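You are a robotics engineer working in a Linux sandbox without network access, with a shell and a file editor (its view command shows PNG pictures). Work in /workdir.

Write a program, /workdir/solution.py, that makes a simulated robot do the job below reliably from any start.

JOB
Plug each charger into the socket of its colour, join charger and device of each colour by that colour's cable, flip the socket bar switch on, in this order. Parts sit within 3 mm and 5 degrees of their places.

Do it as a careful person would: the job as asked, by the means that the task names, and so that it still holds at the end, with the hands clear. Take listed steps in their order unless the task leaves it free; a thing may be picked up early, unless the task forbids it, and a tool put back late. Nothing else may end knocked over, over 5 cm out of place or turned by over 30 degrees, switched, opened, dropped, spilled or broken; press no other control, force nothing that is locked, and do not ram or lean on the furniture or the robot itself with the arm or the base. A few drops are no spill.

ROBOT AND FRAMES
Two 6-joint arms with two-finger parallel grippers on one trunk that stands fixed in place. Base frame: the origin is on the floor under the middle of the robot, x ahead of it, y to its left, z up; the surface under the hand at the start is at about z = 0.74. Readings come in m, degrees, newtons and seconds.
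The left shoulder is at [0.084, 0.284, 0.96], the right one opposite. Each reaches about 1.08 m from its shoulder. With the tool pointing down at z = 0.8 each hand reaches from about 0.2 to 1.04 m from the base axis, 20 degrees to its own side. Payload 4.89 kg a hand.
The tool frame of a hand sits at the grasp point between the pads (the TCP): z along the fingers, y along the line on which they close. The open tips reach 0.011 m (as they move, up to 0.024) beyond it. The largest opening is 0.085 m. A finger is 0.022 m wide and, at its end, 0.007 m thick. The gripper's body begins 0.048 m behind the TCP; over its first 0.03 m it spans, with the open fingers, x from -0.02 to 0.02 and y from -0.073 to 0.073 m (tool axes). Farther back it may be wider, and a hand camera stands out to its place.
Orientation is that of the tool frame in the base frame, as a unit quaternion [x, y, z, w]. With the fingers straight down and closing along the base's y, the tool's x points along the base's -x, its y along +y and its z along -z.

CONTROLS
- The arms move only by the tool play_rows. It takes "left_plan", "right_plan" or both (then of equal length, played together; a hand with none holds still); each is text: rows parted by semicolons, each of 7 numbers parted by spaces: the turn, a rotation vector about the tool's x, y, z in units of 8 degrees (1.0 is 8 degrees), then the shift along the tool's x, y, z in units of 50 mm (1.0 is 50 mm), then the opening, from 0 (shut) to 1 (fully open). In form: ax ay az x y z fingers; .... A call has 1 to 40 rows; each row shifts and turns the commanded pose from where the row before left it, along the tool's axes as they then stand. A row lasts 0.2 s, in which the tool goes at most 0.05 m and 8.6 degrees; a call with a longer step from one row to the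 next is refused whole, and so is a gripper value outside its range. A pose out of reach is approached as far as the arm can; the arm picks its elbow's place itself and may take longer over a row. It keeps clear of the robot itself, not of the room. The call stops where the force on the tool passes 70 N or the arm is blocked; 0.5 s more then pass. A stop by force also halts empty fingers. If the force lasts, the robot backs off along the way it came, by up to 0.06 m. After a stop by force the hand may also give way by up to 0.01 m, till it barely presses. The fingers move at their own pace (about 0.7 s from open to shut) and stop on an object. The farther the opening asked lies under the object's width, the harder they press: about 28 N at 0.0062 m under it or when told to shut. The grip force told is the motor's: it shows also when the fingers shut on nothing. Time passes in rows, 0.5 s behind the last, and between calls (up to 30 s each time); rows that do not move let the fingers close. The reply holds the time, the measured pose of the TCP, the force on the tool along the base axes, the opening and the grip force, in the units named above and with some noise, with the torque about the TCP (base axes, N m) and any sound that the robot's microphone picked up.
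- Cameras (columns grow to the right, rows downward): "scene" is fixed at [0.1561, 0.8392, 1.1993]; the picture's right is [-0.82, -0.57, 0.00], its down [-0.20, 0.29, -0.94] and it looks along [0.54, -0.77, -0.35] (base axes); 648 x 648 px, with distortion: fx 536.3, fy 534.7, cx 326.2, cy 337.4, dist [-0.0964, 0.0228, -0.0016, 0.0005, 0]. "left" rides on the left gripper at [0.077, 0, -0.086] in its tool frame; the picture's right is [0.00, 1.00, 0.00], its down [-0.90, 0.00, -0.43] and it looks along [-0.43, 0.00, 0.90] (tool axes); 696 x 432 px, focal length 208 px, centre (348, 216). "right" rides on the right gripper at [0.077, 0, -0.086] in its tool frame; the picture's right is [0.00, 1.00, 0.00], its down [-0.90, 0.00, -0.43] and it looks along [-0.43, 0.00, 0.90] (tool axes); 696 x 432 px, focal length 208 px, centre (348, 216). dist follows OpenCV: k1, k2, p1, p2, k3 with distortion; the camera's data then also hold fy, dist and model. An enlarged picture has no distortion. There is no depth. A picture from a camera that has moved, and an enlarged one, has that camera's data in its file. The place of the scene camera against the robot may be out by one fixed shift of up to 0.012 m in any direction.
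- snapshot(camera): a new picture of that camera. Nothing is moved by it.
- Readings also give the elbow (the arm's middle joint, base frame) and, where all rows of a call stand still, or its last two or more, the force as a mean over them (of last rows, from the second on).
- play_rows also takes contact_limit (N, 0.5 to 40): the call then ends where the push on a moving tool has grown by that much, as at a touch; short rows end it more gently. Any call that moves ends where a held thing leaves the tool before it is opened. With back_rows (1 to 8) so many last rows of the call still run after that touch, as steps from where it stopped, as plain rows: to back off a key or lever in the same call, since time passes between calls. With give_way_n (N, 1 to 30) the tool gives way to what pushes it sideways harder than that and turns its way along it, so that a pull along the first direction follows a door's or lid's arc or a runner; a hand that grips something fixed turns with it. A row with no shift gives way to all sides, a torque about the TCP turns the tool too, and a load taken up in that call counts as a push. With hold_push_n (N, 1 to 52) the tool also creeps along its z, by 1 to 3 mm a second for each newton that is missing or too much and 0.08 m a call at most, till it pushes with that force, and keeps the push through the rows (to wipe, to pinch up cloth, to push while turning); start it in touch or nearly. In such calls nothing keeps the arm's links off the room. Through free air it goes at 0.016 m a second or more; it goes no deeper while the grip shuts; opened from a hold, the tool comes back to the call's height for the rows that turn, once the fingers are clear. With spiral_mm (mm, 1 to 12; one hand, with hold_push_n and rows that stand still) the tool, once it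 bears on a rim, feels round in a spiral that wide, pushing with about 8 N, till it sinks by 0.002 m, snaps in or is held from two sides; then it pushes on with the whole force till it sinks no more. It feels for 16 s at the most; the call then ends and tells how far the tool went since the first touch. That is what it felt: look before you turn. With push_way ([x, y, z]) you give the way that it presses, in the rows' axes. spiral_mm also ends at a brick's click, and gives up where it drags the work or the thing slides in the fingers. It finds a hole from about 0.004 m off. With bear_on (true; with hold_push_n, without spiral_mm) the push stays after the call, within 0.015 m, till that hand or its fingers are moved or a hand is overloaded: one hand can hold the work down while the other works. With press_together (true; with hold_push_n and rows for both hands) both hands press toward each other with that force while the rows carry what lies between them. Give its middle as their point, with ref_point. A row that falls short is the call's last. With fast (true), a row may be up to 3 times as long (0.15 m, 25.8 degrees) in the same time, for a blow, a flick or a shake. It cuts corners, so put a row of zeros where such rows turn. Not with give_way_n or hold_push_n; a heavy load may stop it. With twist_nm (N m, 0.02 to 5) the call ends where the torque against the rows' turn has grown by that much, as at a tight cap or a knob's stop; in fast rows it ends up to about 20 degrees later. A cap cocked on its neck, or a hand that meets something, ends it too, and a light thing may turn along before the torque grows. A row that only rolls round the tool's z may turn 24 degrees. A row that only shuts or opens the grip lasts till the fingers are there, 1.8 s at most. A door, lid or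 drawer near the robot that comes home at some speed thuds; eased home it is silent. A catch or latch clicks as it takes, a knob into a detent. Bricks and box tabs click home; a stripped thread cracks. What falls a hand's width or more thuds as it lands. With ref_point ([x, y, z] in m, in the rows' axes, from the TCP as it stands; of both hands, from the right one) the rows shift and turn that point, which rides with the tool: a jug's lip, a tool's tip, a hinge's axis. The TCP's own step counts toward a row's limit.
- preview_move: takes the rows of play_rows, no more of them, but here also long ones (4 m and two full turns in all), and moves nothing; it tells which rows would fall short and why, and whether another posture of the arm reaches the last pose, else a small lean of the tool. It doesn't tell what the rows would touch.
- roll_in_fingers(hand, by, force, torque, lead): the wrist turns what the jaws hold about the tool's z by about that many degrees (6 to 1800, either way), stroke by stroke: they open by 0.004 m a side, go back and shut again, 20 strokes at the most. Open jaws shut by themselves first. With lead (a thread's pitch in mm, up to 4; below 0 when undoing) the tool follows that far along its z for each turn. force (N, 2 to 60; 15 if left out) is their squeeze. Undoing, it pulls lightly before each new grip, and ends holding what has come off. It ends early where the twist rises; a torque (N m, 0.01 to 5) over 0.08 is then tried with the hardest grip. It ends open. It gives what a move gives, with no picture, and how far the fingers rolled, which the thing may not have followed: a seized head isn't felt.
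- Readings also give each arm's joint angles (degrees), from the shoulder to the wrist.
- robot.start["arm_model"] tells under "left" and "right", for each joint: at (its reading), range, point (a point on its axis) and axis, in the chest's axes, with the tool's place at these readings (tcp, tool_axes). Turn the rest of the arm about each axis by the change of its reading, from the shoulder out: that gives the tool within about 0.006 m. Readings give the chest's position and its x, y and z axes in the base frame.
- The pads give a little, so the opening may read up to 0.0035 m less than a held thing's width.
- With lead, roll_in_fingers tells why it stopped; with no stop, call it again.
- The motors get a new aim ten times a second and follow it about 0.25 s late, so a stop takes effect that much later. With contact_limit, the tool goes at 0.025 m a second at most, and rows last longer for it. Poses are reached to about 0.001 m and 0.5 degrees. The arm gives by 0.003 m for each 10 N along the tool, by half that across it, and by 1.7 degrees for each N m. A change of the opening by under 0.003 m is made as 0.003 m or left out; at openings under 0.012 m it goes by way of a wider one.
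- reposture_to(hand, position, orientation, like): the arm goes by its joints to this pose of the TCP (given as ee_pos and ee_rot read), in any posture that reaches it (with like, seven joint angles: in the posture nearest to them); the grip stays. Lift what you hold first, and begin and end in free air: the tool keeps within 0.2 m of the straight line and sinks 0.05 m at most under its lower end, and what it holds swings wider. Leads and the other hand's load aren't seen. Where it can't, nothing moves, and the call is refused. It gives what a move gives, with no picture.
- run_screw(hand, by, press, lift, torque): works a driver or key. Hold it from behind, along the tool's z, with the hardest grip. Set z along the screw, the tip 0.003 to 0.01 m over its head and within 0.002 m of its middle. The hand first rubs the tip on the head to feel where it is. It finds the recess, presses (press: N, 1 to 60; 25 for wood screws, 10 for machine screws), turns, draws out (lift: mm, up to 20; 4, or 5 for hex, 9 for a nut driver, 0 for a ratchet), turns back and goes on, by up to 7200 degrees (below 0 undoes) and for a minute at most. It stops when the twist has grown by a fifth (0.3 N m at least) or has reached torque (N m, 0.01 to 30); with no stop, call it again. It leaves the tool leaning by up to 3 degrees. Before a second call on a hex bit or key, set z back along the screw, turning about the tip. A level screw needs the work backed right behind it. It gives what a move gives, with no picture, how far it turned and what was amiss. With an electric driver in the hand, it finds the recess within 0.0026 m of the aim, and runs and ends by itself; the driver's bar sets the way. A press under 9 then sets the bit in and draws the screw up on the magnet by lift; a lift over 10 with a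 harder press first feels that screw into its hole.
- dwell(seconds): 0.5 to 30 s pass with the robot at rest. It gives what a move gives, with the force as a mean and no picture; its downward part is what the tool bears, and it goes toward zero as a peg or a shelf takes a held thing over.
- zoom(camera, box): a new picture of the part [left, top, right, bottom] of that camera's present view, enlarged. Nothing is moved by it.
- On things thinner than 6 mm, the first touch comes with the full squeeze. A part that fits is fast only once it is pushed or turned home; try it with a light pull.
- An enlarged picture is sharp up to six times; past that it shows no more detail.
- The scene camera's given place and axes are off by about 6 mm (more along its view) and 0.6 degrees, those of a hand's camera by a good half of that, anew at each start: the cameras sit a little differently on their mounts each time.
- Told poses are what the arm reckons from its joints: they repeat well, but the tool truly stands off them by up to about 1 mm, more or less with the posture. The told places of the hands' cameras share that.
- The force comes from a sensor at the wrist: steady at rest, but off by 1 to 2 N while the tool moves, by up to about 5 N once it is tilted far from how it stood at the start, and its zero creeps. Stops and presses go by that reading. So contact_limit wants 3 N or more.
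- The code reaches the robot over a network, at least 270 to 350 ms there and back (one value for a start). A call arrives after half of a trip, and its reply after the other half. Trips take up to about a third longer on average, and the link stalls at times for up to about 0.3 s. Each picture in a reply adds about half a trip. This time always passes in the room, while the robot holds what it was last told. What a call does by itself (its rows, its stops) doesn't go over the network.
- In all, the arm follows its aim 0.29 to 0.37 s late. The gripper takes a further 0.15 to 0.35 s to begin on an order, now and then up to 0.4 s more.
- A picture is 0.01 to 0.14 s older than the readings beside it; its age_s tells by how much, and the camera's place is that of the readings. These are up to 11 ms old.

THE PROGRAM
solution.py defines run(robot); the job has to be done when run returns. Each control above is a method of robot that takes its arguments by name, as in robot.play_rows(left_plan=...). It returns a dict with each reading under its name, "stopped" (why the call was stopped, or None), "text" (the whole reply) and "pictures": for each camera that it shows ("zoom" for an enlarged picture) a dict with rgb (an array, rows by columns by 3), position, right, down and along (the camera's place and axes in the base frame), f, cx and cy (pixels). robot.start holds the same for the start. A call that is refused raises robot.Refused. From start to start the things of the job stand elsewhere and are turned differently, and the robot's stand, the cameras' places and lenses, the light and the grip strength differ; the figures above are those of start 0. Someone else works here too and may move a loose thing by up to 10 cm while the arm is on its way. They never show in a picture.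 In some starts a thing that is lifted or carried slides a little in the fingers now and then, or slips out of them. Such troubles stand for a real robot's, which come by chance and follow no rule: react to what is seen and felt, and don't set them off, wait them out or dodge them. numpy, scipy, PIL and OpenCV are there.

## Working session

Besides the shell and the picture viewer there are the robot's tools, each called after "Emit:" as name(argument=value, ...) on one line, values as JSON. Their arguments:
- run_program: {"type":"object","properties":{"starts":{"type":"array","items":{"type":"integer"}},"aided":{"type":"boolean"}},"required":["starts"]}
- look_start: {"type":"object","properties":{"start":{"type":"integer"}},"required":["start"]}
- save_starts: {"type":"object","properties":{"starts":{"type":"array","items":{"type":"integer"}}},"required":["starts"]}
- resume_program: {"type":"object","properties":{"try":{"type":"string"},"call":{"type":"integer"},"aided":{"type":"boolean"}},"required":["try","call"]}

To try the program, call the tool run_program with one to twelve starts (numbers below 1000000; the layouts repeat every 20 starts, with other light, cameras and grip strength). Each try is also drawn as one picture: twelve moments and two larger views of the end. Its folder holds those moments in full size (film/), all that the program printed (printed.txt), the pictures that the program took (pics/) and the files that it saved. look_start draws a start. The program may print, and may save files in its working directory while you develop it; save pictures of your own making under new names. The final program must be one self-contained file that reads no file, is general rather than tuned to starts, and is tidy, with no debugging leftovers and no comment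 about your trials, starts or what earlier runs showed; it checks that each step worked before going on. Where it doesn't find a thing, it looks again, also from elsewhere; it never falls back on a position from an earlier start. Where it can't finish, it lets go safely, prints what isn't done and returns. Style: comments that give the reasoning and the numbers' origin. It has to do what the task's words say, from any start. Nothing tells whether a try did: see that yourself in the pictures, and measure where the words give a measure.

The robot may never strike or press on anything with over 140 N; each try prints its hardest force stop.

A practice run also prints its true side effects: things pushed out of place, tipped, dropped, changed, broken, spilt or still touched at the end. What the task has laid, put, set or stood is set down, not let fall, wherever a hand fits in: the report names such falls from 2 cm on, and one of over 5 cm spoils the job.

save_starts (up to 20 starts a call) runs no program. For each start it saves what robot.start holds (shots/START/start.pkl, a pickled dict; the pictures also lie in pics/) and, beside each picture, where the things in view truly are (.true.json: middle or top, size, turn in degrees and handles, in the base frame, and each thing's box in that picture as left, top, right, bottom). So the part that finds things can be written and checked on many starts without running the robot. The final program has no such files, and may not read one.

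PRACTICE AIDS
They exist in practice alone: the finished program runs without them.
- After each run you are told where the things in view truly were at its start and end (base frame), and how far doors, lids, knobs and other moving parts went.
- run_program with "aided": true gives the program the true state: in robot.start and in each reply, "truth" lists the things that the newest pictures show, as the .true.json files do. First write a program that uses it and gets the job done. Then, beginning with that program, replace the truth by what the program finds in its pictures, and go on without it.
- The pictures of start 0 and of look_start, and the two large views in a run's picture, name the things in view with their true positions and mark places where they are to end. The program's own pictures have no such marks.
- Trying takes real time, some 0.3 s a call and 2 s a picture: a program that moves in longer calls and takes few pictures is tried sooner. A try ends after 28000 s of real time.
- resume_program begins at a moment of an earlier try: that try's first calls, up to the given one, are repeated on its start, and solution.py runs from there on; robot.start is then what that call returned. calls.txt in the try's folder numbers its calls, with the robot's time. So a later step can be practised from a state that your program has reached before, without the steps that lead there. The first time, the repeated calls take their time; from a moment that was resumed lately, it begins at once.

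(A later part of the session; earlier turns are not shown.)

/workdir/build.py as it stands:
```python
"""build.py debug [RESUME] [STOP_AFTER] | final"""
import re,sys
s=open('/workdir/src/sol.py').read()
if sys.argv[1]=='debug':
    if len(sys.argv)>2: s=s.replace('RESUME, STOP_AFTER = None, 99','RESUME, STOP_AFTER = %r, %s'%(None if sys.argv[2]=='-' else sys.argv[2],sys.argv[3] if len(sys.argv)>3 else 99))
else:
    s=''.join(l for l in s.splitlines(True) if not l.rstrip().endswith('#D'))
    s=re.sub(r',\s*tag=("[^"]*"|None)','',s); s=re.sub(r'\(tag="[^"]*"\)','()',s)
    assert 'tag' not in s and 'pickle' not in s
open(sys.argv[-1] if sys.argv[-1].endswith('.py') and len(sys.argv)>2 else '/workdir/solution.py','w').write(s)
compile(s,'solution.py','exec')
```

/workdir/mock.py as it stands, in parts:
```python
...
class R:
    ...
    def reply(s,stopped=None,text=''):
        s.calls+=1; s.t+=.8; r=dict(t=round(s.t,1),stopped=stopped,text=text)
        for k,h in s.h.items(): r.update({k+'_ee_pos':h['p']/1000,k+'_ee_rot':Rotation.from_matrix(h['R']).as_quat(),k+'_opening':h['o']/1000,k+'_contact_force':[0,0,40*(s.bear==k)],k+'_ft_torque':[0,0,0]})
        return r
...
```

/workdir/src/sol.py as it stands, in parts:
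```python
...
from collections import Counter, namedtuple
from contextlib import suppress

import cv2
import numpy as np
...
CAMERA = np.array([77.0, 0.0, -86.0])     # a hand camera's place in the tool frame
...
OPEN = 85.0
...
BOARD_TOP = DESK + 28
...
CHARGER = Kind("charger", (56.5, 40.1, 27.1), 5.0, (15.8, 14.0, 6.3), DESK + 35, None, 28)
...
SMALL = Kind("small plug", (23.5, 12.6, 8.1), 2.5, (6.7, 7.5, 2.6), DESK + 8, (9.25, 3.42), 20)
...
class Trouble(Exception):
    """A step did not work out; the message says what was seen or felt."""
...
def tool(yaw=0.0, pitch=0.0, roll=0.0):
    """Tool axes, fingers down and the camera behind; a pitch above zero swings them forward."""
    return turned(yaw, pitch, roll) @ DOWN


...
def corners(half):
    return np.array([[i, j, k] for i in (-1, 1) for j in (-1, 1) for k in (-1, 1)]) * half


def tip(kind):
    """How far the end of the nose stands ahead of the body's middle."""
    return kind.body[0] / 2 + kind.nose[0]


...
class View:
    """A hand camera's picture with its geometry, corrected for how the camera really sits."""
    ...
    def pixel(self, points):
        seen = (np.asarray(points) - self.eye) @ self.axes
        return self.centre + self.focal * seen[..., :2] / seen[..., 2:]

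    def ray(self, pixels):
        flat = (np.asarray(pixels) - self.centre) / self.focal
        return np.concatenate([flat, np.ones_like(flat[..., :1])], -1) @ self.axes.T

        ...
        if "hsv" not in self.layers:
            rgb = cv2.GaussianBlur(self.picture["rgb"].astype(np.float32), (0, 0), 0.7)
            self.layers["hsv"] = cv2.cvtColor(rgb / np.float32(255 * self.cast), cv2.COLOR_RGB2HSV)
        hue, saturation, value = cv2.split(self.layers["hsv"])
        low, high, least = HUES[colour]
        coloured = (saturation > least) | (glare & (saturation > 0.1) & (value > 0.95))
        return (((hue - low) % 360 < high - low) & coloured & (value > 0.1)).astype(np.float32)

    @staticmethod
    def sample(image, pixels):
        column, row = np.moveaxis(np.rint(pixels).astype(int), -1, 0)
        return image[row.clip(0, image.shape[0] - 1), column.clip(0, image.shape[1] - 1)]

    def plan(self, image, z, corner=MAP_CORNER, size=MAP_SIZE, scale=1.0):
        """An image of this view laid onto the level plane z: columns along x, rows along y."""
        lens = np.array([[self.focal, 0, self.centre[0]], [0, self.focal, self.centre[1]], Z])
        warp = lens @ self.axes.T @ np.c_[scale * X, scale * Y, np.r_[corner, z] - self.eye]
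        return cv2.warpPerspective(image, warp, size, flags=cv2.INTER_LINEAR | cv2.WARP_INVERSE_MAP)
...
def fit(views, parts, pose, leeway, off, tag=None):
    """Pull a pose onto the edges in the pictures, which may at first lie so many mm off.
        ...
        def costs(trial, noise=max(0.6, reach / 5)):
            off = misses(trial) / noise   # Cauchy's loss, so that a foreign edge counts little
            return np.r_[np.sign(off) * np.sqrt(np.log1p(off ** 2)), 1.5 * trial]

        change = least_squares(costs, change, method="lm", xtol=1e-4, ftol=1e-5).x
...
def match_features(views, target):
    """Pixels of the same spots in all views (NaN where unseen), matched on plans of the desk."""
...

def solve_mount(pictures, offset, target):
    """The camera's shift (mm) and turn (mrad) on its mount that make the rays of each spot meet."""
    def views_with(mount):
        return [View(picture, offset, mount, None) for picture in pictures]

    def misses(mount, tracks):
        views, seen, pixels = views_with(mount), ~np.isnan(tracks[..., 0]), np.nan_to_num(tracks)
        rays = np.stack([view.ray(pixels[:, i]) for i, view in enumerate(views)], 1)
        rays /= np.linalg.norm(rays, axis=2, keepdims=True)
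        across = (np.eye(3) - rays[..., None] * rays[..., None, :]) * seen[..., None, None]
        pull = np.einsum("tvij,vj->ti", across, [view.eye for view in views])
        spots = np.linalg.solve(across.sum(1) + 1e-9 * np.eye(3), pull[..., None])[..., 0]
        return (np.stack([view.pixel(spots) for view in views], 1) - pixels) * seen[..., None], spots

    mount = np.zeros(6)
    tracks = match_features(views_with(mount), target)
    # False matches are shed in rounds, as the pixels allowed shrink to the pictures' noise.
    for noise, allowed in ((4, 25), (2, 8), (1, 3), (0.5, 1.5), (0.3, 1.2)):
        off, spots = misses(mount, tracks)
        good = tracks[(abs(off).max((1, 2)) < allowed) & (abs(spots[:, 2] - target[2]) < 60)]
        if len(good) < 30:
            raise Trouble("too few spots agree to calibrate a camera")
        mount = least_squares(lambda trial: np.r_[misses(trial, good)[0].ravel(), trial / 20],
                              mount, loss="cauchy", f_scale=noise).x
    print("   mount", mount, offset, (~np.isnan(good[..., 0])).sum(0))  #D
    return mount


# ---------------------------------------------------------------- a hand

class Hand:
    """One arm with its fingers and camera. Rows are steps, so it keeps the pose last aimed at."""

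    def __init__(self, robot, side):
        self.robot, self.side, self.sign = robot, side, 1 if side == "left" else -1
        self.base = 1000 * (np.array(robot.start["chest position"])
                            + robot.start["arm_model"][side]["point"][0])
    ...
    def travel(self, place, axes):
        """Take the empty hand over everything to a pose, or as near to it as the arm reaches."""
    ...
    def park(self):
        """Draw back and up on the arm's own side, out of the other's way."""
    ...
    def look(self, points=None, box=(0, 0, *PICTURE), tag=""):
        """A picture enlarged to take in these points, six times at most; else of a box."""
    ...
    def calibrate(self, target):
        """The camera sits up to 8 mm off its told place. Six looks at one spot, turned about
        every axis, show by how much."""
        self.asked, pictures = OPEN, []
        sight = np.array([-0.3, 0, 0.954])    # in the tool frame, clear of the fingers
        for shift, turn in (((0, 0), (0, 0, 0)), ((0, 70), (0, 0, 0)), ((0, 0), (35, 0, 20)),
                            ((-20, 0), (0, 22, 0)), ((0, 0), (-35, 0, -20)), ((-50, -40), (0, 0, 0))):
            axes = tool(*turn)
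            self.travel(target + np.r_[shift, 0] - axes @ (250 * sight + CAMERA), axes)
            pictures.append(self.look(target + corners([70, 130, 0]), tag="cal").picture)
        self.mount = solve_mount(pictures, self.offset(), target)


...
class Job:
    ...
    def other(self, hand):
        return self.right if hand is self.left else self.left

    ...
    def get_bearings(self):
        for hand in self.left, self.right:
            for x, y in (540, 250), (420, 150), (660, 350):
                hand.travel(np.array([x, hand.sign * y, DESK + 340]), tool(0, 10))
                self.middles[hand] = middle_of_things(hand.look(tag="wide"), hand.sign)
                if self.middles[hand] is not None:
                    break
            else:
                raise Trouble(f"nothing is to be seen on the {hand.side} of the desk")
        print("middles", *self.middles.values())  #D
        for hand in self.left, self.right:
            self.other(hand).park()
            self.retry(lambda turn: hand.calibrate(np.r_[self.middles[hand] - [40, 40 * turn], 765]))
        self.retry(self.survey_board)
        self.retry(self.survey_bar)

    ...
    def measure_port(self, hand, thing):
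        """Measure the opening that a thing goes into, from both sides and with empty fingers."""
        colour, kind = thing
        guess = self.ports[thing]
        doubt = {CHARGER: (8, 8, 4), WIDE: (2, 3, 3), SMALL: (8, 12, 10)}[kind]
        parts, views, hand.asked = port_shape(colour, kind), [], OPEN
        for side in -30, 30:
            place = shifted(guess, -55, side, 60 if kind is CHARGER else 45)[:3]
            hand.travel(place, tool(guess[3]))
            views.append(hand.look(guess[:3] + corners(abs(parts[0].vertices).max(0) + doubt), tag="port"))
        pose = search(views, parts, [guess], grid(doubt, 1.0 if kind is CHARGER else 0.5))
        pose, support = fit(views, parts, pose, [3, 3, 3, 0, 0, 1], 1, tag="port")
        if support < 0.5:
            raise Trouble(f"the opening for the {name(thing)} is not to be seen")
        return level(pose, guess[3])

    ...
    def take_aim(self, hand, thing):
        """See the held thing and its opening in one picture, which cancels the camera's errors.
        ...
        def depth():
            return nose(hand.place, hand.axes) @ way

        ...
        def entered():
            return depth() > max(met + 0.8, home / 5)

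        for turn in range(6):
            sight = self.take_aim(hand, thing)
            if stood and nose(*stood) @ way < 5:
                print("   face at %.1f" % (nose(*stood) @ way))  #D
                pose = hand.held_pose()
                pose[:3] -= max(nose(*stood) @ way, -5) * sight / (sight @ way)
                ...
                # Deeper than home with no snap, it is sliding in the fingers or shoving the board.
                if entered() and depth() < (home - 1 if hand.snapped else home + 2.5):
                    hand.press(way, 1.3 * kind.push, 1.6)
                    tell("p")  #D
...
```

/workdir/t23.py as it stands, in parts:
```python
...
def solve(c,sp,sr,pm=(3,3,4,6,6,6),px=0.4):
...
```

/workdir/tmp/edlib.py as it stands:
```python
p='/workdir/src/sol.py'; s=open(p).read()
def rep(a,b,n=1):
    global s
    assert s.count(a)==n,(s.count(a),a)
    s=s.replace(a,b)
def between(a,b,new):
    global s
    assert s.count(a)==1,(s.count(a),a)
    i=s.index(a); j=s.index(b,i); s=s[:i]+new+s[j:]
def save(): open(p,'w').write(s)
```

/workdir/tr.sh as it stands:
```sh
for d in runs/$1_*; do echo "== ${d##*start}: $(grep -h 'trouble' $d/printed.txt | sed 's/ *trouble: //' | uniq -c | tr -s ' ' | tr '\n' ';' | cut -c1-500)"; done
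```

```bash
cd /workdir/tmp && cat > ed42.py <<'E'
from edlib import *
between('''def solve_mount(pictures, offset, target):''','''# ---------------------------------------------------------------- a hand''','''def solve_mount(pictures, offset, target):
    """The camera's shift (mm) and turn (mrad) on its mount that make the rays of each spot meet.

    The unknowns are in units of their usual spread: 3 mm and 5 mrad for the mount, and for each
    picture 0.12 mm, by which the arm's reading of its place wavers."""
    def mount(unknowns):
        return unknowns[:6] * [3, 3, 3, 5, 5, 5]

    def views_with(unknowns):
        return [View(picture, offset + 0.12 * waver, mount(unknowns), None)
                for picture, waver in zip(pictures, unknowns[6:].reshape(-1, 3))]

    def misses(unknowns, tracks):
        views, seen, pixels = views_with(unknowns), ~np.isnan(tracks[..., 0]), np.nan_to_num(tracks)
        rays = np.stack([view.ray(pixels[:, i]) for i, view in enumerate(views)], 1)
        rays /= np.linalg.norm(rays, axis=2, keepdims=True)
        across = (np.eye(3) - rays[..., None] * rays[..., None, :]) * seen[..., None, None]
        pull = np.einsum("tvij,vj->ti", across, [view.eye for view in views])
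        spots = np.linalg.solve(across.sum(1) + 1e-9 * np.eye(3), pull[..., None])[..., 0]
        return (np.stack([view.pixel(spots) for view in views], 1) - pixels) * seen[..., None], spots

    unknowns = np.zeros(6 + 3 * len(pictures))
    tracks = match_features(views_with(unknowns), target)
    # False matches are shed in rounds, as the pixels allowed shrink to the pictures' noise.
    for noise, allowed in ((4, 25), (2, 8), (1, 3), (0.5, 1.5), (0.4, 1.2)):
        off, spots = misses(unknowns, tracks)
        good = tracks[(abs(off).max((1, 2)) < allowed) & (abs(spots[:, 2] - target[2]) < 60)]
        if len(good) < 30:
            raise Trouble("too few spots agree to calibrate a camera")
        unknowns = least_squares(lambda trial: np.r_[softened(misses(trial, good)[0] / noise), trial],
                                 unknowns, method="lm", xtol=1e-3, ftol=1e-4).x
    print("   mount", mount(unknowns), offset, (~np.isnan(good[..., 0])).sum(0))  #D
    return mount(unknowns)


''')
rep('''            off = misses(trial) / noise   # Cauchy's loss, so that a foreign edge counts little
            return np.r_[np.sign(off) * np.sqrt(np.log1p(off ** 2)), 1.5 * trial]
''','''            return np.r_[softened(misses(trial) / noise), 1.5 * trial]
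''')
rep('''def tip(kind):''','''def softened(misses):
    """Misses whose squares give Cauchy's loss, so that a false match counts little in a fit."""
    return (np.sign(misses) * np.sqrt(np.log1p(misses ** 2))).ravel()


def tip(kind):''')
between('''        """The camera sits up to 8 mm off''','''        self.mount = solve_mount''','''        """The camera sits some mm off its told place. Looks at one spot, turned about every axis,
        show by how much; one from farther away tells a turn on the mount from a shift."""
        self.asked, pictures = OPEN, []
        sight = np.array([-0.3, 0, 0.954])    # in the tool frame, clear of the fingers
        for shift, turn in (((0, 0, 0), (0, 0, 0)), ((0, 70, 0), (0, 0, 0)), ((0, 0, 0), (35, 0, 20)),
                            ((-20, 0, 0), (0, 22, 0)), ((0, 0, 0), (-35, 0, -20)),
                            ((-50, -40, 0), (0, 0, 0)), ((-45, 0, 140), (0, 0, 0))):
            axes = tool(*turn)
            self.travel(target + shift - axes @ (250 * sight + CAMERA), axes)
            pictures.append(self.look(target + corners([70, 130, 0]), tag="cal").picture)
''')
between('''        for hand in self.left, self.right:
            self.other(hand).park()
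            self.retry(lambda turn: hand.calibrate''','''    @staticmethod
    def retry''','''
        def survey(hand, half, turn):
            self.other(hand).park()
            hand.calibrate(np.r_[self.middles[hand] - [40, hand.sign * 30 * turn], BOARD_TOP - 3])
            half(turn)

        self.retry(partial(survey, self.right, self.survey_board), 4)
        self.retry(partial(survey, self.left, self.survey_bar), 4)

''')
rep('''from contextlib import suppress
''','''from contextlib import suppress
from functools import partial
''')
rep('doubt = {CHARGER: (8, 8, 4)','doubt = {CHARGER: (9, 8, 5)')
rep('''        for turn in range(6):
            sight = self.take_aim(hand, thing)
''','''        for turn in range(6):
            if kind is SMALL and hand.reply[self.other(hand).side + "_contact_force"][2] < 15:
                raise Trouble("the other hand no longer bears on the board")
            sight = self.take_aim(hand, thing)
''')
rep('''                if entered() and depth() < (home - 1 if hand.snapped else home + 2.5):
''','''                if (entered() and depth() < (home - 1 if hand.snapped else home + 2.5)
                        and not hand.reply["stopped"]):
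''')
save()
E
python3 ed42.py && cd .. && python3 mock.py 0 0 2>&1| grep -v "^\.\.\." | tail -3; for r in 020 021 022 023 024 027; do sh tr.sh $r 2>/dev/null| grep -i "charger\|slipped" | cut -c1-260; done; grep -c "not there\|elsewhere" runs/02[347]_*/printed.txt | grep -v ":0" | tr '\n' ' '
```

```text
Stopped: the other hand no longer bears on the board. Not done: red small plug, yellow small plug, green small plug, purple small plug, switch.
END False 8 1751.6 {'red small plug': 6, 'purple small plug': 7, 'green small plug': 6, 'yellow small plug': 6} 
703
== 23:  1 a finger met something beside the yellow charger; 1 a finger met something beside the yellow small plug;
== 28:  1 it slipped out of the fingers; 2 a finger met something beside the red charger; 1 the green wide plug does not go in; 6 the green wide plug could not be made out;
== 42:  1 it slipped out of the fingers; 1 the purple charger does not sit in the fingers as it should; 1 a finger met something beside the purple charger; 1 the purple charger does not sit in the fingers as it should;
== 50:  1 the fingers closed to 0.0 mm on the purple charger;
== 53:  7 the yellow charger is not to be seen;
== 74:  3 the opening for the yellow charger is not to be seen;
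== 80:  1 a finger met something beside the red charger;
runs/023_start22/printed.txt:1 runs/023_start26/printed.txt:2 runs/023_start28/printed.txt:37 runs/023_start30/printed.txt:1 runs/023_start33/printed.txt:41 runs/023_start34/printed.txt:1 runs/023_start38/printed.txt:40 runs/024_start54/printed.txt:41 runs/027_start71/printed.txt:1 
```

```bash
cd /workdir && sed -n 1,32p mock.py | cut -c1-220
```

```text
import sys,os,pickle,numpy as np
sys.path.insert(0,'/workdir/src'); import sol; from sol import *
st=pickle.load(open('/workdir/shots/0/start.pkl','rb')); os.chdir('/workdir/tmp')
sh=np.array([float(sys.argv[1]),float(sys.argv[2]),0,0,0,0]); P=lambda x,y,z,yaw=0:np.array([x,y,z,yaw,0,0.])+sh
W={('red',CHARGER):P(667,340,775,-10),('green',CHARGER):P(653,261,775,-10),('yellow',CHARGER):P(574,357,775,-10),('purple',CHARGER):P(560,279,775,-10),
('green',WIDE):P(530,144,748,90),('green',SMALL):P(570,144,748,90),('red',WIDE):P(614,144,748,90),('red',SMALL):P(654,144,748,90),
('purple',WIDE):P(530,-226,748,90),('purple',SMALL):P(570,-226,748,90),('yellow',WIDE):P(614,-226,748,90),('yellow',SMALL):P(654,-226,748,90),('red',ROCKER):P(838,298,820)}
class R:
    class Refused(Exception): pass
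    start=st; t=0; calls=0; pressed=False; bear=None
    def __init__(s):
        s.h={k:dict(p=np.array(st[k+'_ee_pos'])*1000,R=Rotation.from_quat(st[k+'_ee_rot']).as_matrix(),o=85,held=None) for k in('left','right')}
    def reply(s,stopped=None,text=''):
        s.calls+=1; s.t+=.8; r=dict(t=round(s.t,1),stopped=stopped,text=text)
        for k,h in s.h.items(): r.update({k+'_ee_pos':h['p']/1000,k+'_ee_rot':Rotation.from_matrix(h['R']).as_quat(),k+'_opening':h['o']/1000,k+'_contact_force':[0,0,40*(s.bear==k)],k+'_ft_torque':[0,0,0]})
        return r
    def play_rows(s,**kw):
        side='left' if 'left_plan' in kw else 'right'; h=s.h[side]; rows=np.array([[float(v) for v in r.split()] for r in kw[side+'_plan'].split(';')]); assert len(rows)<=40
        stop=None;text=''; s.bear=side if 'bear_on' in kw else None
        if 'contact_limit' in kw and (rows[:,:6]!=0).any() and not (h['o']>50) and kw['contact_limit']!=8: rows=rows[:-3]; stop='touch'
        for r in rows:
            assert np.linalg.norm(r[:3])*8<=8.6 and np.linalg.norm(r[3:6])<=1 and 0<=r[6]<=1,r
            h['p']=h['p']+h['R']@r[3:6]*50; h['R']=h['R']@Rotation.from_rotvec(r[:3]*8,degrees=True).as_matrix(); s.t+=.2
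            if h['held']: k,a,b=h['held']; W[k]=np.r_[h['p']+h['R']@b,angles(h['R']@a)]
            if r[6]>0: h['held']=None; h['o']=r[6]*85
            elif not h['held']:
                h['o']=0
                for k,p in W.items():
                    if k[1] is not ROCKER and np.linalg.norm(p[:3]-h['p'])<25: h['held']=(k,h['R'].T@turned(*p[3:]),h['R'].T@(p[:3]-h['p'])); h['o']=k[1].body[1]
        if 'hold_push_n' in kw and h['held'] and 'spiral_mm' not in kw and kw['hold_push_n']<10: h['p']=h['p']+h['R']@np.array(kw['push_way'])*(h['held'][0][1].nose[0]-.4); text='heard: snap'
        if stop and np.linalg.norm(h['p']-W['red',ROCKER][:3])<50: s.pressed=True
        return s.reply(stop,text)
```

```bash
cd /workdir && sed -i "s/s.bear=side if 'bear_on' in kw else None/s.bear=side if 'bear_on' in kw else (None if s.bear==side else s.bear)/" mock.py && python3 mock.py 0 0 2>&1| grep -v "^\.\.\." | tail -2; python3 mock.py 100 0 2>&1| grep -v "^\.\.\." | tail -2; python3 build.py debug - 4
```

```text
END False 8 1751.6 {'red small plug': 6, 'purple small plug': 7, 'green small plug': 6, 'yellow small plug': 6} 
703
END False 8 1807.3 {'red small plug': 7, 'purple small plug': 6, 'green small plug': 6, 'yellow small plug': 6} 
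717
```

Emit:
run_program(starts=[74,53,94,90,98,81,83,86,87,88,95,96])

```text
start 74: the program ran to its end; ended at 300 s after 147 calls; force stops 0; side effects: none; picture: runs/028_start74/film.png
truly, at the start (base frame, m): red charger middle [0.776, 0.351, 0.775], turned 171.0 degrees; green charger middle [0.764, 0.272, 0.775], turned 171.0 degrees; yellow charger middle [0.682, 0.366, 0.775], turned 171.0 degrees; purple charger middle [0.67, 0.286, 0.775], turned 171.0 degrees; red cable middle [0.734, -0.02, 0.746]; red wide plug middle [0.714, 0.144, 0.748], turned 91.0 degrees; red small plug middle [0.754, 0.143, 0.748], turned 88.0 degrees; green cable middle [0.65, -0.02, 0.746]; green wide plug middle [0.63, 0.144, 0.748], turned 91.0 degrees; green small plug middle [0.67, 0.143, 0.748], turned 87.0 degrees; yellow cable middle [0.734, -0.39, 0.746]; yellow wide plug middle [0.714, -0.226, 0.748], turned 91.0 degrees; yellow small plug middle [0.754, -0.227, 0.748], turned 89.0 degrees; purple cable middle [0.65, -0.39, 0.746]; purple wide plug middle [0.63, -0.226, 0.748], turned 91.0 degrees; purple small plug middle [0.67, -0.227, 0.748], turned 89.0 degrees
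truly, at the end (base frame, m): red charger middle [0.895, 0.412, 0.782], turned 27.0 degrees; green charger middle [0.895, 0.26, 0.782], turned 64.0 degrees; yellow charger middle [0.895, 0.184, 0.782], turned -171.0 degrees; purple charger middle [0.895, 0.336, 0.782], turned -89.0 degrees; red cable middle [0.734, -0.02, 0.746]; red wide plug middle [0.714, 0.144, 0.748], turned 91.0 degrees; red small plug middle [0.754, 0.143, 0.748], turned 88.0 degrees; green cable middle [0.65, -0.02, 0.746]; green wide plug middle [0.63, 0.144, 0.748], turned 91.0 degrees; green small plug middle [0.67, 0.143, 0.748], turned 87.0 degrees; yellow cable middle [0.734, -0.39, 0.746]; yellow wide plug middle [0.714, -0.226, 0.748], turned 91.0 degrees; yellow small plug middle [0.754, -0.227, 0.748], turned 89.0 degrees; purple cable middle [0.65, -0.39, 0.746]; purple wide plug middle [0.63, -0.226, 0.748], turned 91.0 degrees; purple small plug middle [0.67, -0.227, 0.748], turned 89.0 degrees
 o 40.0 {'hold_push_n': 28} ['heard: snap']
   tip p [16.3  0.5 -0.4] 28 True [ 0.1 -1.7 -0.5]
   missed left [ 330.  420. 1010.] [-0.3  2.2 -6.6]
END False 4 300.0 {} 
.............................................................................................................................................................................................................................................................................................................................................................................................................................................................................................................................................................................................................................................................................................................................................................................................................................................................................................................................................................................................................................................................................................................................................................................................................................................................................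.............................................................................................................................................................................................................................................................................................................................................................................................................................................................................................................................................................................................................................................................................................................................................................................................................................................................................................................................................................................................................................................................................................................................................

start 53: the program ran to its end; ended at 282 s after 147 calls; force stops 0; side effects: none; picture: runs/028_start53/film.png
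truly, at the start (base frame, m): red charger middle [0.714, 0.306, 0.775], turned -177.0 degrees; green charger middle [0.718, 0.226, 0.775], turned -177.0 degrees; yellow charger middle [0.619, 0.301, 0.775], turned -177.0 degrees; purple charger middle [0.623, 0.221, 0.775], turned -177.0 degrees; red cable middle [0.684, -0.07, 0.746]; red wide plug middle [0.664, 0.094, 0.748], turned 91.0 degrees; red small plug middle [0.704, 0.093, 0.748], turned 88.0 degrees; green cable middle [0.6, -0.07, 0.746]; green wide plug middle [0.58, 0.094, 0.748], turned 91.0 degrees; green small plug middle [0.62, 0.093, 0.748], turned 87.0 degrees; yellow cable middle [0.684, -0.44, 0.746]; yellow wide plug middle [0.664, -0.276, 0.748], turned 91.0 degrees; yellow small plug middle [0.704, -0.277, 0.748], turned 89.0 degrees; purple cable middle [0.6, -0.44, 0.746]; purple wide plug middle [0.58, -0.276, 0.748], turned 91.0 degrees; purple small plug middle [0.62, -0.277, 0.748], turned 89.0 degrees
truly, at the end (base frame, m): red charger middle [0.845, 0.362, 0.782], turned -156.0 degrees; green charger middle [0.845, 0.21, 0.782], turned -171.0 degrees; yellow charger middle [0.845, 0.134, 0.782], turned 99.0 degrees; purple charger middle [0.845, 0.286, 0.782], turned 58.0 degrees; red cable middle [0.684, -0.07, 0.746]; red wide plug middle [0.664, 0.094, 0.748], turned 91.0 degrees; red small plug middle [0.704, 0.093, 0.748], turned 88.0 degrees; green cable middle [0.6, -0.07, 0.746]; green wide plug middle [0.58, 0.094, 0.748], turned 91.0 degrees; green small plug middle [0.62, 0.093, 0.748], turned 87.0 degrees; yellow cable middle [0.684, -0.44, 0.746]; yellow wide plug middle [0.664, -0.276, 0.748], turned 91.0 degrees; yellow small plug middle [0.704, -0.277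, 0.748], turned 89.0 degrees; purple cable middle [0.6, -0.44, 0.746]; purple wide plug middle [0.58, -0.276, 0.748], turned 91.0 degrees; purple small plug middle [0.62, -0.277, 0.748], turned 89.0 degrees
 o 40.0 {'hold_push_n': 28} ['heard: snap']
   tip p [15.7  0.3  0.7] 29 True [ 0.3 -2.1  1.6]
   missed left [ 330.  420. 1010.] [-2.1 -1.7 -4.2]
END False 4 281.9 {} 
.......................................................................................................................................................................................................................................................................................................................................................................................................................................................................................................................................................................................................................................................................................................................................................................................................................................................................................................................................................................................................................................................................................................................................................................................................................................................................................................................................................................................................................................................................................................................................................................................................................................................................................................................................................................................................................................................................................................................................................................................................................................................................................................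...................................................................................................................................................................................................................................................................................................................

start 94: the program ran to its end; ended at 272 s after 146 calls; force stops 0; side effects: none; picture: runs/028_start94/film.png
truly, at the start (base frame, m): red charger middle [0.776, 0.351, 0.775], turned 171.0 degrees; green charger middle [0.764, 0.272, 0.775], turned 171.0 degrees; yellow charger middle [0.682, 0.366, 0.775], turned 171.0 degrees; purple charger middle [0.67, 0.286, 0.775], turned 171.0 degrees; red cable middle [0.734, -0.02, 0.746]; red wide plug middle [0.714, 0.144, 0.748], turned 91.0 degrees; red small plug middle [0.754, 0.143, 0.748], turned 88.0 degrees; green cable middle [0.65, -0.02, 0.746]; green wide plug middle [0.63, 0.144, 0.748], turned 91.0 degrees; green small plug middle [0.67, 0.143, 0.748], turned 87.0 degrees; yellow cable middle [0.734, -0.39, 0.746]; yellow wide plug middle [0.714, -0.226, 0.748], turned 91.0 degrees; yellow small plug middle [0.754, -0.227, 0.748], turned 89.0 degrees; purple cable middle [0.65, -0.39, 0.746]; purple wide plug middle [0.63, -0.226, 0.748], turned 91.0 degrees; purple small plug middle [0.67, -0.227, 0.748], turned 89.0 degrees
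truly, at the end (base frame, m): red charger middle [0.895, 0.412, 0.782], turned -72.0 degrees; green charger middle [0.895, 0.26, 0.781], turned -46.0 degrees; yellow charger middle [0.894, 0.184, 0.78], turned -3.0 degrees; purple charger middle [0.895, 0.336, 0.781], turned 4.0 degrees; red cable middle [0.734, -0.02, 0.746]; red wide plug middle [0.714, 0.144, 0.748], turned 91.0 degrees; red small plug middle [0.754, 0.143, 0.748], turned 88.0 degrees; green cable middle [0.65, -0.02, 0.746]; green wide plug middle [0.63, 0.144, 0.748], turned 91.0 degrees; green small plug middle [0.67, 0.143, 0.748], turned 87.0 degrees; yellow cable middle [0.734, -0.39, 0.746]; yellow wide plug middle [0.714, -0.226, 0.748], turned 91.0 degrees; yellow small plug middle [0.754, -0.227, 0.748], turned 89.0 degrees; purple cable middle [0.65, -0.39, 0.746]; purple wide plug middle [0.63, -0.226, 0.748], turned 91.0 degrees; purple small plug middle [0.67, -0.227, 0.748], turned 89.0 degrees
 o 40.0 {'hold_push_n': 28} ['heard: snap']
   tip p [17.1  0.2 -1. ] 23 True [ 0.1 -1.1 -0.2]
   missed left [ 330.  420. 1010.] [-1.2  0.3 -4.5]
END False 4 272.2 {} 
................................................................................................................................................................................................................................................................................................................................................................................................................................................................................................................................................................................................................................................................................................................................................................................................................................................................................................................................................................................................................................................................................................................................................................................................................................................................................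..........................................................................................................................................................................................................................................................................................................................................................................................................................................................................................................................................................................................................................................................................................................................................................................................................................................................................................................................................................................................................................................................................................................................................

start 90: the program ran to its end; ended at 253 s after 146 calls; force stops 0; side effects: none; picture: runs/028_start90/film.png
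truly, at the start (base frame, m): red charger middle [0.823, 0.279, 0.775], turned 178.0 degrees; green charger middle [0.82, 0.199, 0.775], turned 178.0 degrees; yellow charger middle [0.728, 0.282, 0.775], turned 178.0 degrees; purple charger middle [0.725, 0.202, 0.775], turned 178.0 degrees; red cable middle [0.734, -0.07, 0.746]; red wide plug middle [0.714, 0.094, 0.748], turned 91.0 degrees; red small plug middle [0.754, 0.093, 0.748], turned 88.0 degrees; green cable middle [0.65, -0.07, 0.746]; green wide plug middle [0.63, 0.094, 0.748], turned 91.0 degrees; green small plug middle [0.67, 0.093, 0.748], turned 87.0 degrees; yellow cable middle [0.734, -0.44, 0.746]; yellow wide plug middle [0.714, -0.276, 0.748], turned 91.0 degrees; yellow small plug middle [0.754, -0.277, 0.748], turned 89.0 degrees; purple cable middle [0.65, -0.44, 0.746]; purple wide plug middle [0.63, -0.276, 0.748], turned 91.0 degrees; purple small plug middle [0.67, -0.277, 0.748], turned 89.0 degrees
truly, at the end (base frame, m): red charger middle [0.895, 0.362, 0.781], turned 0.0 degrees; green charger middle [0.895, 0.21, 0.782], turned -65.0 degrees; yellow charger middle [0.895, 0.134, 0.781], turned -45.0 degrees; purple charger middle [0.895, 0.286, 0.781], turned 3.0 degrees; red cable middle [0.734, -0.07, 0.746]; red wide plug middle [0.714, 0.094, 0.748], turned 91.0 degrees; red small plug middle [0.754, 0.093, 0.748], turned 88.0 degrees; green cable middle [0.65, -0.07, 0.746]; green wide plug middle [0.63, 0.094, 0.748], turned 91.0 degrees; green small plug middle [0.67, 0.093, 0.748], turned 87.0 degrees; yellow cable middle [0.734, -0.44, 0.746]; yellow wide plug middle [0.714, -0.276, 0.748], turned 91.0 degrees; yellow small plug middle [0.754, -0.277, 0.748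], turned 89.0 degrees; purple cable middle [0.65, -0.44, 0.746]; purple wide plug middle [0.63, -0.276, 0.748], turned 91.0 degrees; purple small plug middle [0.67, -0.277, 0.748], turned 89.0 degrees
 o 40.0 {'hold_push_n': 28} ['heard: snap']
   tip p [16.3  0.4 -1. ] 25 True [ 0.1 -1.3  0. ]
   missed left [ 330.  420. 1010.] [-1.7  0.6 -7.1]
END False 4 253.0 {} 
.............................................................................................................................................................................................................................................................................................................................................................................................................................................................................................................................................................................................................................................................................................................................................................................................................................................................................................................................................................................................................................................................................................................................................................................................................................................................................................................................................................................................................................................................................................................................................................................................................................................................................................................................................................................................................................................................................................................................................................................................................................................................................................................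.............................................................................................................................................................................................................................................................................................................

start 98: the program ran to its end; ended at 295 s after 163 calls; force stops 0; side effects: none; picture: runs/028_start98/film.png
truly, at the start (base frame, m): red charger middle [0.829, 0.291, 0.775], turned 171.0 degrees; green charger middle [0.817, 0.212, 0.775], turned 171.0 degrees; yellow charger middle [0.735, 0.306, 0.775], turned 171.0 degrees; purple charger middle [0.723, 0.227, 0.775], turned 171.0 degrees; red cable middle [0.734, -0.07, 0.746]; red wide plug middle [0.714, 0.094, 0.748], turned 91.0 degrees; red small plug middle [0.754, 0.093, 0.748], turned 88.0 degrees; green cable middle [0.65, -0.07, 0.746]; green wide plug middle [0.63, 0.094, 0.748], turned 91.0 degrees; green small plug middle [0.67, 0.093, 0.748], turned 87.0 degrees; yellow cable middle [0.734, -0.44, 0.746]; yellow wide plug middle [0.714, -0.276, 0.748], turned 91.0 degrees; yellow small plug middle [0.754, -0.277, 0.748], turned 89.0 degrees; purple cable middle [0.65, -0.44, 0.746]; purple wide plug middle [0.63, -0.276, 0.748], turned 91.0 degrees; purple small plug middle [0.67, -0.277, 0.748], turned 89.0 degrees
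truly, at the end (base frame, m): red charger middle [0.895, 0.362, 0.782], turned -66.0 degrees; green charger middle [0.895, 0.21, 0.782], turned 87.0 degrees; yellow charger middle [0.895, 0.134, 0.781], turned 47.0 degrees; purple charger middle [0.895, 0.286, 0.782], turned -53.0 degrees; red cable middle [0.734, -0.07, 0.746]; red wide plug middle [0.714, 0.094, 0.748], turned 91.0 degrees; red small plug middle [0.754, 0.093, 0.748], turned 88.0 degrees; green cable middle [0.65, -0.07, 0.746]; green wide plug middle [0.63, 0.094, 0.748], turned 91.0 degrees; green small plug middle [0.67, 0.093, 0.748], turned 87.0 degrees; yellow cable middle [0.734, -0.44, 0.746]; yellow wide plug middle [0.714, -0.276, 0.748], turned 91.0 degrees; yellow small plug middle [0.754, -0.277, 0.748], turned 89.0 degrees; purple cable middle [0.65, -0.44, 0.746]; purple wide plug middle [0.63, -0.276, 0.748], turned 91.0 degrees; purple small plug middle [0.67, -0.277, 0.748], turned 89.0 degrees
_n': 28} ['heard: snap']
   tip p [16.4 -0.1 -1.5] 30 True [ 0.  -2.9 -0. ]
   missed left [ 330.  420. 1010.] [-0.8  1.7 -5.8]
END False 4 295.1 {'purple charger': 1} 
..............................................................................................................................................................................................................................................................................................................................................................................................................................................................................................................................................................................................................................................................................................................................................................................................................................................................................................................................................................................................................................................................................................................................................................................................................................................................................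............................................................................................................................................................................................................................................................................................................................................................................................................................................................................................................................................................................................................................................................................................................................................................................................................................................................................................................................................................................................................................................................................................................................................

start 81: the program ran to its end; ended at 275 s after 147 calls; force stops 0; side effects: none; picture: runs/028_start81/film.png
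truly, at the start (base frame, m): red charger middle [0.669, 0.333, 0.775], turned 171.0 degrees; green charger middle [0.657, 0.254, 0.775], turned 171.0 degrees; yellow charger middle [0.575, 0.348, 0.775], turned 171.0 degrees; purple charger middle [0.563, 0.269, 0.775], turned 171.0 degrees; red cable middle [0.634, -0.02, 0.746]; red wide plug middle [0.614, 0.144, 0.748], turned 91.0 degrees; red small plug middle [0.654, 0.143, 0.748], turned 88.0 degrees; green cable middle [0.55, -0.02, 0.746]; green wide plug middle [0.53, 0.144, 0.748], turned 91.0 degrees; green small plug middle [0.57, 0.143, 0.748], turned 87.0 degrees; yellow cable middle [0.634, -0.39, 0.746]; yellow wide plug middle [0.614, -0.226, 0.748], turned 91.0 degrees; yellow small plug middle [0.654, -0.227, 0.748], turned 89.0 degrees; purple cable middle [0.55, -0.39, 0.746]; purple wide plug middle [0.53, -0.226, 0.748], turned 91.0 degrees; purple small plug middle [0.57, -0.227, 0.748], turned 89.0 degrees
truly, at the end (base frame, m): red charger middle [0.795, 0.412, 0.782], turned -85.0 degrees; green charger middle [0.795, 0.26, 0.782], turned 79.0 degrees; yellow charger middle [0.795, 0.184, 0.782], turned 127.0 degrees; purple charger middle [0.795, 0.336, 0.781], turned -1.0 degrees; red cable middle [0.634, -0.02, 0.746]; red wide plug middle [0.614, 0.144, 0.748], turned 91.0 degrees; red small plug middle [0.654, 0.143, 0.748], turned 88.0 degrees; green cable middle [0.55, -0.02, 0.746]; green wide plug middle [0.53, 0.144, 0.748], turned 91.0 degrees; green small plug middle [0.57, 0.143, 0.748], turned 87.0 degrees; yellow cable middle [0.634, -0.39, 0.746]; yellow wide plug middle [0.614, -0.226, 0.748], turned 91.0 degrees; yellow small plug middle [0.654, -0.227, 0.748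], turned 89.0 degrees; purple cable middle [0.55, -0.39, 0.746]; purple wide plug middle [0.53, -0.226, 0.748], turned 91.0 degrees; purple small plug middle [0.57, -0.227, 0.748], turned 89.0 degrees
 o 40.0 {'hold_push_n': 28} ['heard: snap']
   tip p [16.3  0.6 -0.2] 28 True [-0.  -0.9  0.2]
   missed left [ 330.  420. 1010.] [-0.9 -0.6 -4.5]
END False 4 275.0 {} 
.............................................................................................................................................................................................................................................................................................................................................................................................................................................................................................................................................................................................................................................................................................................................................................................................................................................................................................................................................................................................................................................................................................................................................................................................................................................................................................................................................................................................................................................................................................................................................................................................................................................................................................................................................................................................................................................................................................................................................................................................................................................................................................................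.............................................................................................................................................................................................................................................................................................................

start 83: the program ran to its end; ended at 285 s after 157 calls; force stops 0; side effects: none; picture: runs/028_start83/film.png
truly, at the start (base frame, m): red charger middle [0.664, 0.311, 0.775], turned -179.0 degrees; green charger middle [0.666, 0.231, 0.775], turned -179.0 degrees; yellow charger middle [0.569, 0.31, 0.775], turned -179.0 degrees; purple charger middle [0.571, 0.23, 0.775], turned -179.0 degrees; red cable middle [0.634, -0.07, 0.746]; red wide plug middle [0.614, 0.094, 0.748], turned 91.0 degrees; red small plug middle [0.654, 0.093, 0.748], turned 88.0 degrees; green cable middle [0.55, -0.07, 0.746]; green wide plug middle [0.53, 0.094, 0.748], turned 91.0 degrees; green small plug middle [0.57, 0.093, 0.748], turned 87.0 degrees; yellow cable middle [0.634, -0.44, 0.746]; yellow wide plug middle [0.614, -0.276, 0.748], turned 91.0 degrees; yellow small plug middle [0.654, -0.277, 0.748], turned 89.0 degrees; purple cable middle [0.55, -0.44, 0.746]; purple wide plug middle [0.53, -0.276, 0.748], turned 91.0 degrees; purple small plug middle [0.57, -0.277, 0.748], turned 89.0 degrees
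truly, at the end (base frame, m): red charger middle [0.795, 0.362, 0.782], turned -54.0 degrees; green charger middle [0.795, 0.21, 0.782], turned 7.0 degrees; yellow charger middle [0.795, 0.134, 0.782], turned -68.0 degrees; purple charger middle [0.795, 0.286, 0.782], turned 20.0 degrees; red cable middle [0.634, -0.07, 0.746]; red wide plug middle [0.614, 0.094, 0.748], turned 91.0 degrees; red small plug middle [0.654, 0.093, 0.748], turned 88.0 degrees; green cable middle [0.55, -0.07, 0.746]; green wide plug middle [0.53, 0.094, 0.748], turned 91.0 degrees; green small plug middle [0.57, 0.093, 0.748], turned 87.0 degrees; yellow cable middle [0.634, -0.44, 0.746]; yellow wide plug middle [0.614, -0.276, 0.748], turned 91.0 degrees; yellow small plug middle [0.654, -0.277, 0.748], turned 89.0 degrees; purple cable middle [0.55, -0.44, 0.746]; purple wide plug middle [0.53, -0.276, 0.748], turned 91.0 degrees; purple small plug middle [0.57, -0.277, 0.748], turned 89.0 degrees
ush_n': 28} ['heard: snap']
   tip p [16.2  0.   0.1] 28 True [-0.8 -1.5 -0.3]
   missed left [ 330.  420. 1010.] [-0.7  2.  -6.5]
END False 4 284.8 {'red charger': 1} 
...............................................................................................................................................................................................................................................................................................................................................................................................................................................................................................................................................................................................................................................................................................................................................................................................................................................................................................................................................................................................................................................................................................................................................................................................................................................................................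...........................................................................................................................................................................................................................................................................................................................................................................................................................................................................................................................................................................................................................................................................................................................................................................................................................................................................................................................................................................................................................................................................................................................................

start 86: the program ran to its end; ended at 272 s after 147 calls; force stops 0; side effects: none; picture: runs/028_start86/film.png
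truly, at the start (base frame, m): red charger middle [0.671, 0.353, 0.775], turned 180.0 degrees; green charger middle [0.671, 0.273, 0.775], turned 180.0 degrees; yellow charger middle [0.576, 0.354, 0.775], turned 180.0 degrees; purple charger middle [0.576, 0.274, 0.775], turned 180.0 degrees; red cable middle [0.634, -0.02, 0.746]; red wide plug middle [0.614, 0.144, 0.748], turned 91.0 degrees; red small plug middle [0.654, 0.143, 0.748], turned 88.0 degrees; green cable middle [0.55, -0.02, 0.746]; green wide plug middle [0.53, 0.144, 0.748], turned 91.0 degrees; green small plug middle [0.57, 0.143, 0.748], turned 87.0 degrees; yellow cable middle [0.634, -0.39, 0.746]; yellow wide plug middle [0.614, -0.226, 0.748], turned 91.0 degrees; yellow small plug middle [0.654, -0.227, 0.748], turned 89.0 degrees; purple cable middle [0.55, -0.39, 0.746]; purple wide plug middle [0.53, -0.226, 0.748], turned 91.0 degrees; purple small plug middle [0.57, -0.227, 0.748], turned 89.0 degrees
truly, at the end (base frame, m): red charger middle [0.795, 0.412, 0.781], turned -7.0 degrees; green charger middle [0.795, 0.26, 0.782], turned -5.0 degrees; yellow charger middle [0.795, 0.184, 0.782], turned -20.0 degrees; purple charger middle [0.795, 0.336, 0.782], turned 81.0 degrees; red cable middle [0.634, -0.02, 0.746]; red wide plug middle [0.614, 0.144, 0.748], turned 91.0 degrees; red small plug middle [0.654, 0.143, 0.748], turned 88.0 degrees; green cable middle [0.55, -0.02, 0.746]; green wide plug middle [0.53, 0.144, 0.748], turned 91.0 degrees; green small plug middle [0.57, 0.143, 0.748], turned 87.0 degrees; yellow cable middle [0.634, -0.39, 0.746]; yellow wide plug middle [0.614, -0.226, 0.748], turned 91.0 degrees; yellow small plug middle [0.654, -0.227, 0.748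], turned 89.0 degrees; purple cable middle [0.55, -0.39, 0.746]; purple wide plug middle [0.53, -0.226, 0.748], turned 91.0 degrees; purple small plug middle [0.57, -0.227, 0.748], turned 89.0 degrees
 o 40.0 {'hold_push_n': 28} ['heard: snap']
   tip p [17.5  0.  -1.9] 27 True [ 0.  -2.8  1.2]
   missed left [ 330.  420. 1010.] [-1.1  0.8 -4.7]
END False 4 271.3 {} 
.............................................................................................................................................................................................................................................................................................................................................................................................................................................................................................................................................................................................................................................................................................................................................................................................................................................................................................................................................................................................................................................................................................................................................................................................................................................................................................................................................................................................................................................................................................................................................................................................................................................................................................................................................................................................................................................................................................................................................................................................................................................................................................................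.............................................................................................................................................................................................................................................................................................................

start 87: the program ran to its end; ended at 324 s after 149 calls; force stops 0; side effects: none; picture: runs/028_start87/film.png
truly, at the start (base frame, m): red charger middle [0.708, 0.341, 0.775], turned 167.0 degrees; green charger middle [0.69, 0.263, 0.775], turned 167.0 degrees; yellow charger middle [0.615, 0.362, 0.775], turned 167.0 degrees; purple charger middle [0.597, 0.284, 0.775], turned 167.0 degrees; red cable middle [0.634, -0.02, 0.746]; red wide plug middle [0.614, 0.144, 0.748], turned 91.0 degrees; red small plug middle [0.654, 0.143, 0.748], turned 88.0 degrees; green cable middle [0.55, -0.02, 0.746]; green wide plug middle [0.53, 0.144, 0.748], turned 91.0 degrees; green small plug middle [0.57, 0.143, 0.748], turned 87.0 degrees; yellow cable middle [0.634, -0.39, 0.746]; yellow wide plug middle [0.614, -0.226, 0.748], turned 91.0 degrees; yellow small plug middle [0.654, -0.227, 0.748], turned 89.0 degrees; purple cable middle [0.55, -0.39, 0.746]; purple wide plug middle [0.53, -0.226, 0.748], turned 91.0 degrees; purple small plug middle [0.57, -0.227, 0.748], turned 89.0 degrees
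truly, at the end (base frame, m): red charger middle [0.795, 0.412, 0.781], turned -7.0 degrees; green charger middle [0.795, 0.26, 0.782], turned 81.0 degrees; yellow charger middle [0.795, 0.184, 0.781], turned 21.0 degrees; purple charger middle [0.795, 0.336, 0.781], turned -1.0 degrees; red cable middle [0.634, -0.02, 0.746]; red wide plug middle [0.614, 0.144, 0.748], turned 91.0 degrees; red small plug middle [0.654, 0.143, 0.748], turned 88.0 degrees; green cable middle [0.55, -0.02, 0.746]; green wide plug middle [0.53, 0.144, 0.748], turned 91.0 degrees; green small plug middle [0.57, 0.143, 0.748], turned 87.0 degrees; yellow cable middle [0.634, -0.39, 0.746]; yellow wide plug middle [0.614, -0.226, 0.748], turned 91.0 degrees; yellow small plug middle [0.654, -0.227, 0.748], turned 89.0 degrees; purple cable middle [0.55, -0.39, 0.746]; purple wide plug middle [0.53, -0.226, 0.748], turned 91.0 degrees; purple small plug middle [0.57, -0.227, 0.748], turned 89.0 degrees
 o 40.0 {'hold_push_n': 28} ['heard: snap']
   tip p [15.5  0.5 -0.7] 28 True [-0.4 -2.   0.2]
   missed left [ 330.  420. 1010.] [-2.   1.4 -6.3]
END False 4 323.8 {} 
................................................................................................................................................................................................................................................................................................................................................................................................................................................................................................................................................................................................................................................................................................................................................................................................................................................................................................................................................................................................................................................................................................................................................................................................................................................................................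..........................................................................................................................................................................................................................................................................................................................................................................................................................................................................................................................................................................................................................................................................................................................................................................................................................................................................................................................................................................................................................................................................................................................................

start 88: the program ran to its end; ended at 312 s after 158 calls; force stops 0; side effects: none; picture: runs/028_start88/film.png
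truly, at the start (base frame, m): red charger middle [0.748, 0.347, 0.775], turned 177.0 degrees; green charger middle [0.743, 0.267, 0.775], turned 177.0 degrees; yellow charger middle [0.653, 0.353, 0.775], turned 177.0 degrees; purple charger middle [0.648, 0.273, 0.775], turned 177.0 degrees; red cable middle [0.684, -0.02, 0.746]; red wide plug middle [0.664, 0.144, 0.748], turned 91.0 degrees; red small plug middle [0.704, 0.143, 0.748], turned 88.0 degrees; green cable middle [0.6, -0.02, 0.746]; green wide plug middle [0.58, 0.144, 0.748], turned 91.0 degrees; green small plug middle [0.62, 0.143, 0.748], turned 87.0 degrees; yellow cable middle [0.684, -0.39, 0.746]; yellow wide plug middle [0.664, -0.226, 0.748], turned 91.0 degrees; yellow small plug middle [0.704, -0.227, 0.748], turned 89.0 degrees; purple cable middle [0.6, -0.39, 0.746]; purple wide plug middle [0.58, -0.226, 0.748], turned 91.0 degrees; purple small plug middle [0.62, -0.227, 0.748], turned 89.0 degrees
truly, at the end (base frame, m): red charger middle [0.845, 0.412, 0.782], turned -84.0 degrees; green charger middle [0.845, 0.26, 0.782], turned 177.0 degrees; yellow charger middle [0.845, 0.184, 0.782], turned -76.0 degrees; purple charger middle [0.845, 0.336, 0.782], turned 72.0 degrees; red cable middle [0.684, -0.02, 0.746]; red wide plug middle [0.664, 0.144, 0.748], turned 91.0 degrees; red small plug middle [0.704, 0.143, 0.748], turned 88.0 degrees; green cable middle [0.6, -0.02, 0.746]; green wide plug middle [0.58, 0.144, 0.748], turned 91.0 degrees; green small plug middle [0.62, 0.143, 0.748], turned 87.0 degrees; yellow cable middle [0.684, -0.39, 0.746]; yellow wide plug middle [0.664, -0.226, 0.748], turned 91.0 degrees; yellow small plug middle [0.704, -0.227, 0.748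], turned 89.0 degrees; purple cable middle [0.6, -0.39, 0.746]; purple wide plug middle [0.58, -0.226, 0.748], turned 91.0 degrees; purple small plug middle [0.62, -0.227, 0.748], turned 89.0 degrees
_n': 28} ['heard: snap']
   tip p [16.   0.4  0.4] 27 True [ 0.3 -1.4  0.6]
   missed left [ 330.  420. 1010.] [ 0.3  2.5 -3.8]
END False 4 312.2 {'yellow charger': 1} 
..............................................................................................................................................................................................................................................................................................................................................................................................................................................................................................................................................................................................................................................................................................................................................................................................................................................................................................................................................................................................................................................................................................................................................................................................................................................................................................................................................................................................................................................................................................................................................................................................................................................................................................................................................................................................................................................................................................................................................................................................................................................................................................................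............................................................................................................................................................................................................................................................................................................

start 95: the program ran to its end; ended at 268 s after 145 calls; force stops 0; side effects: none; picture: runs/028_start95/film.png
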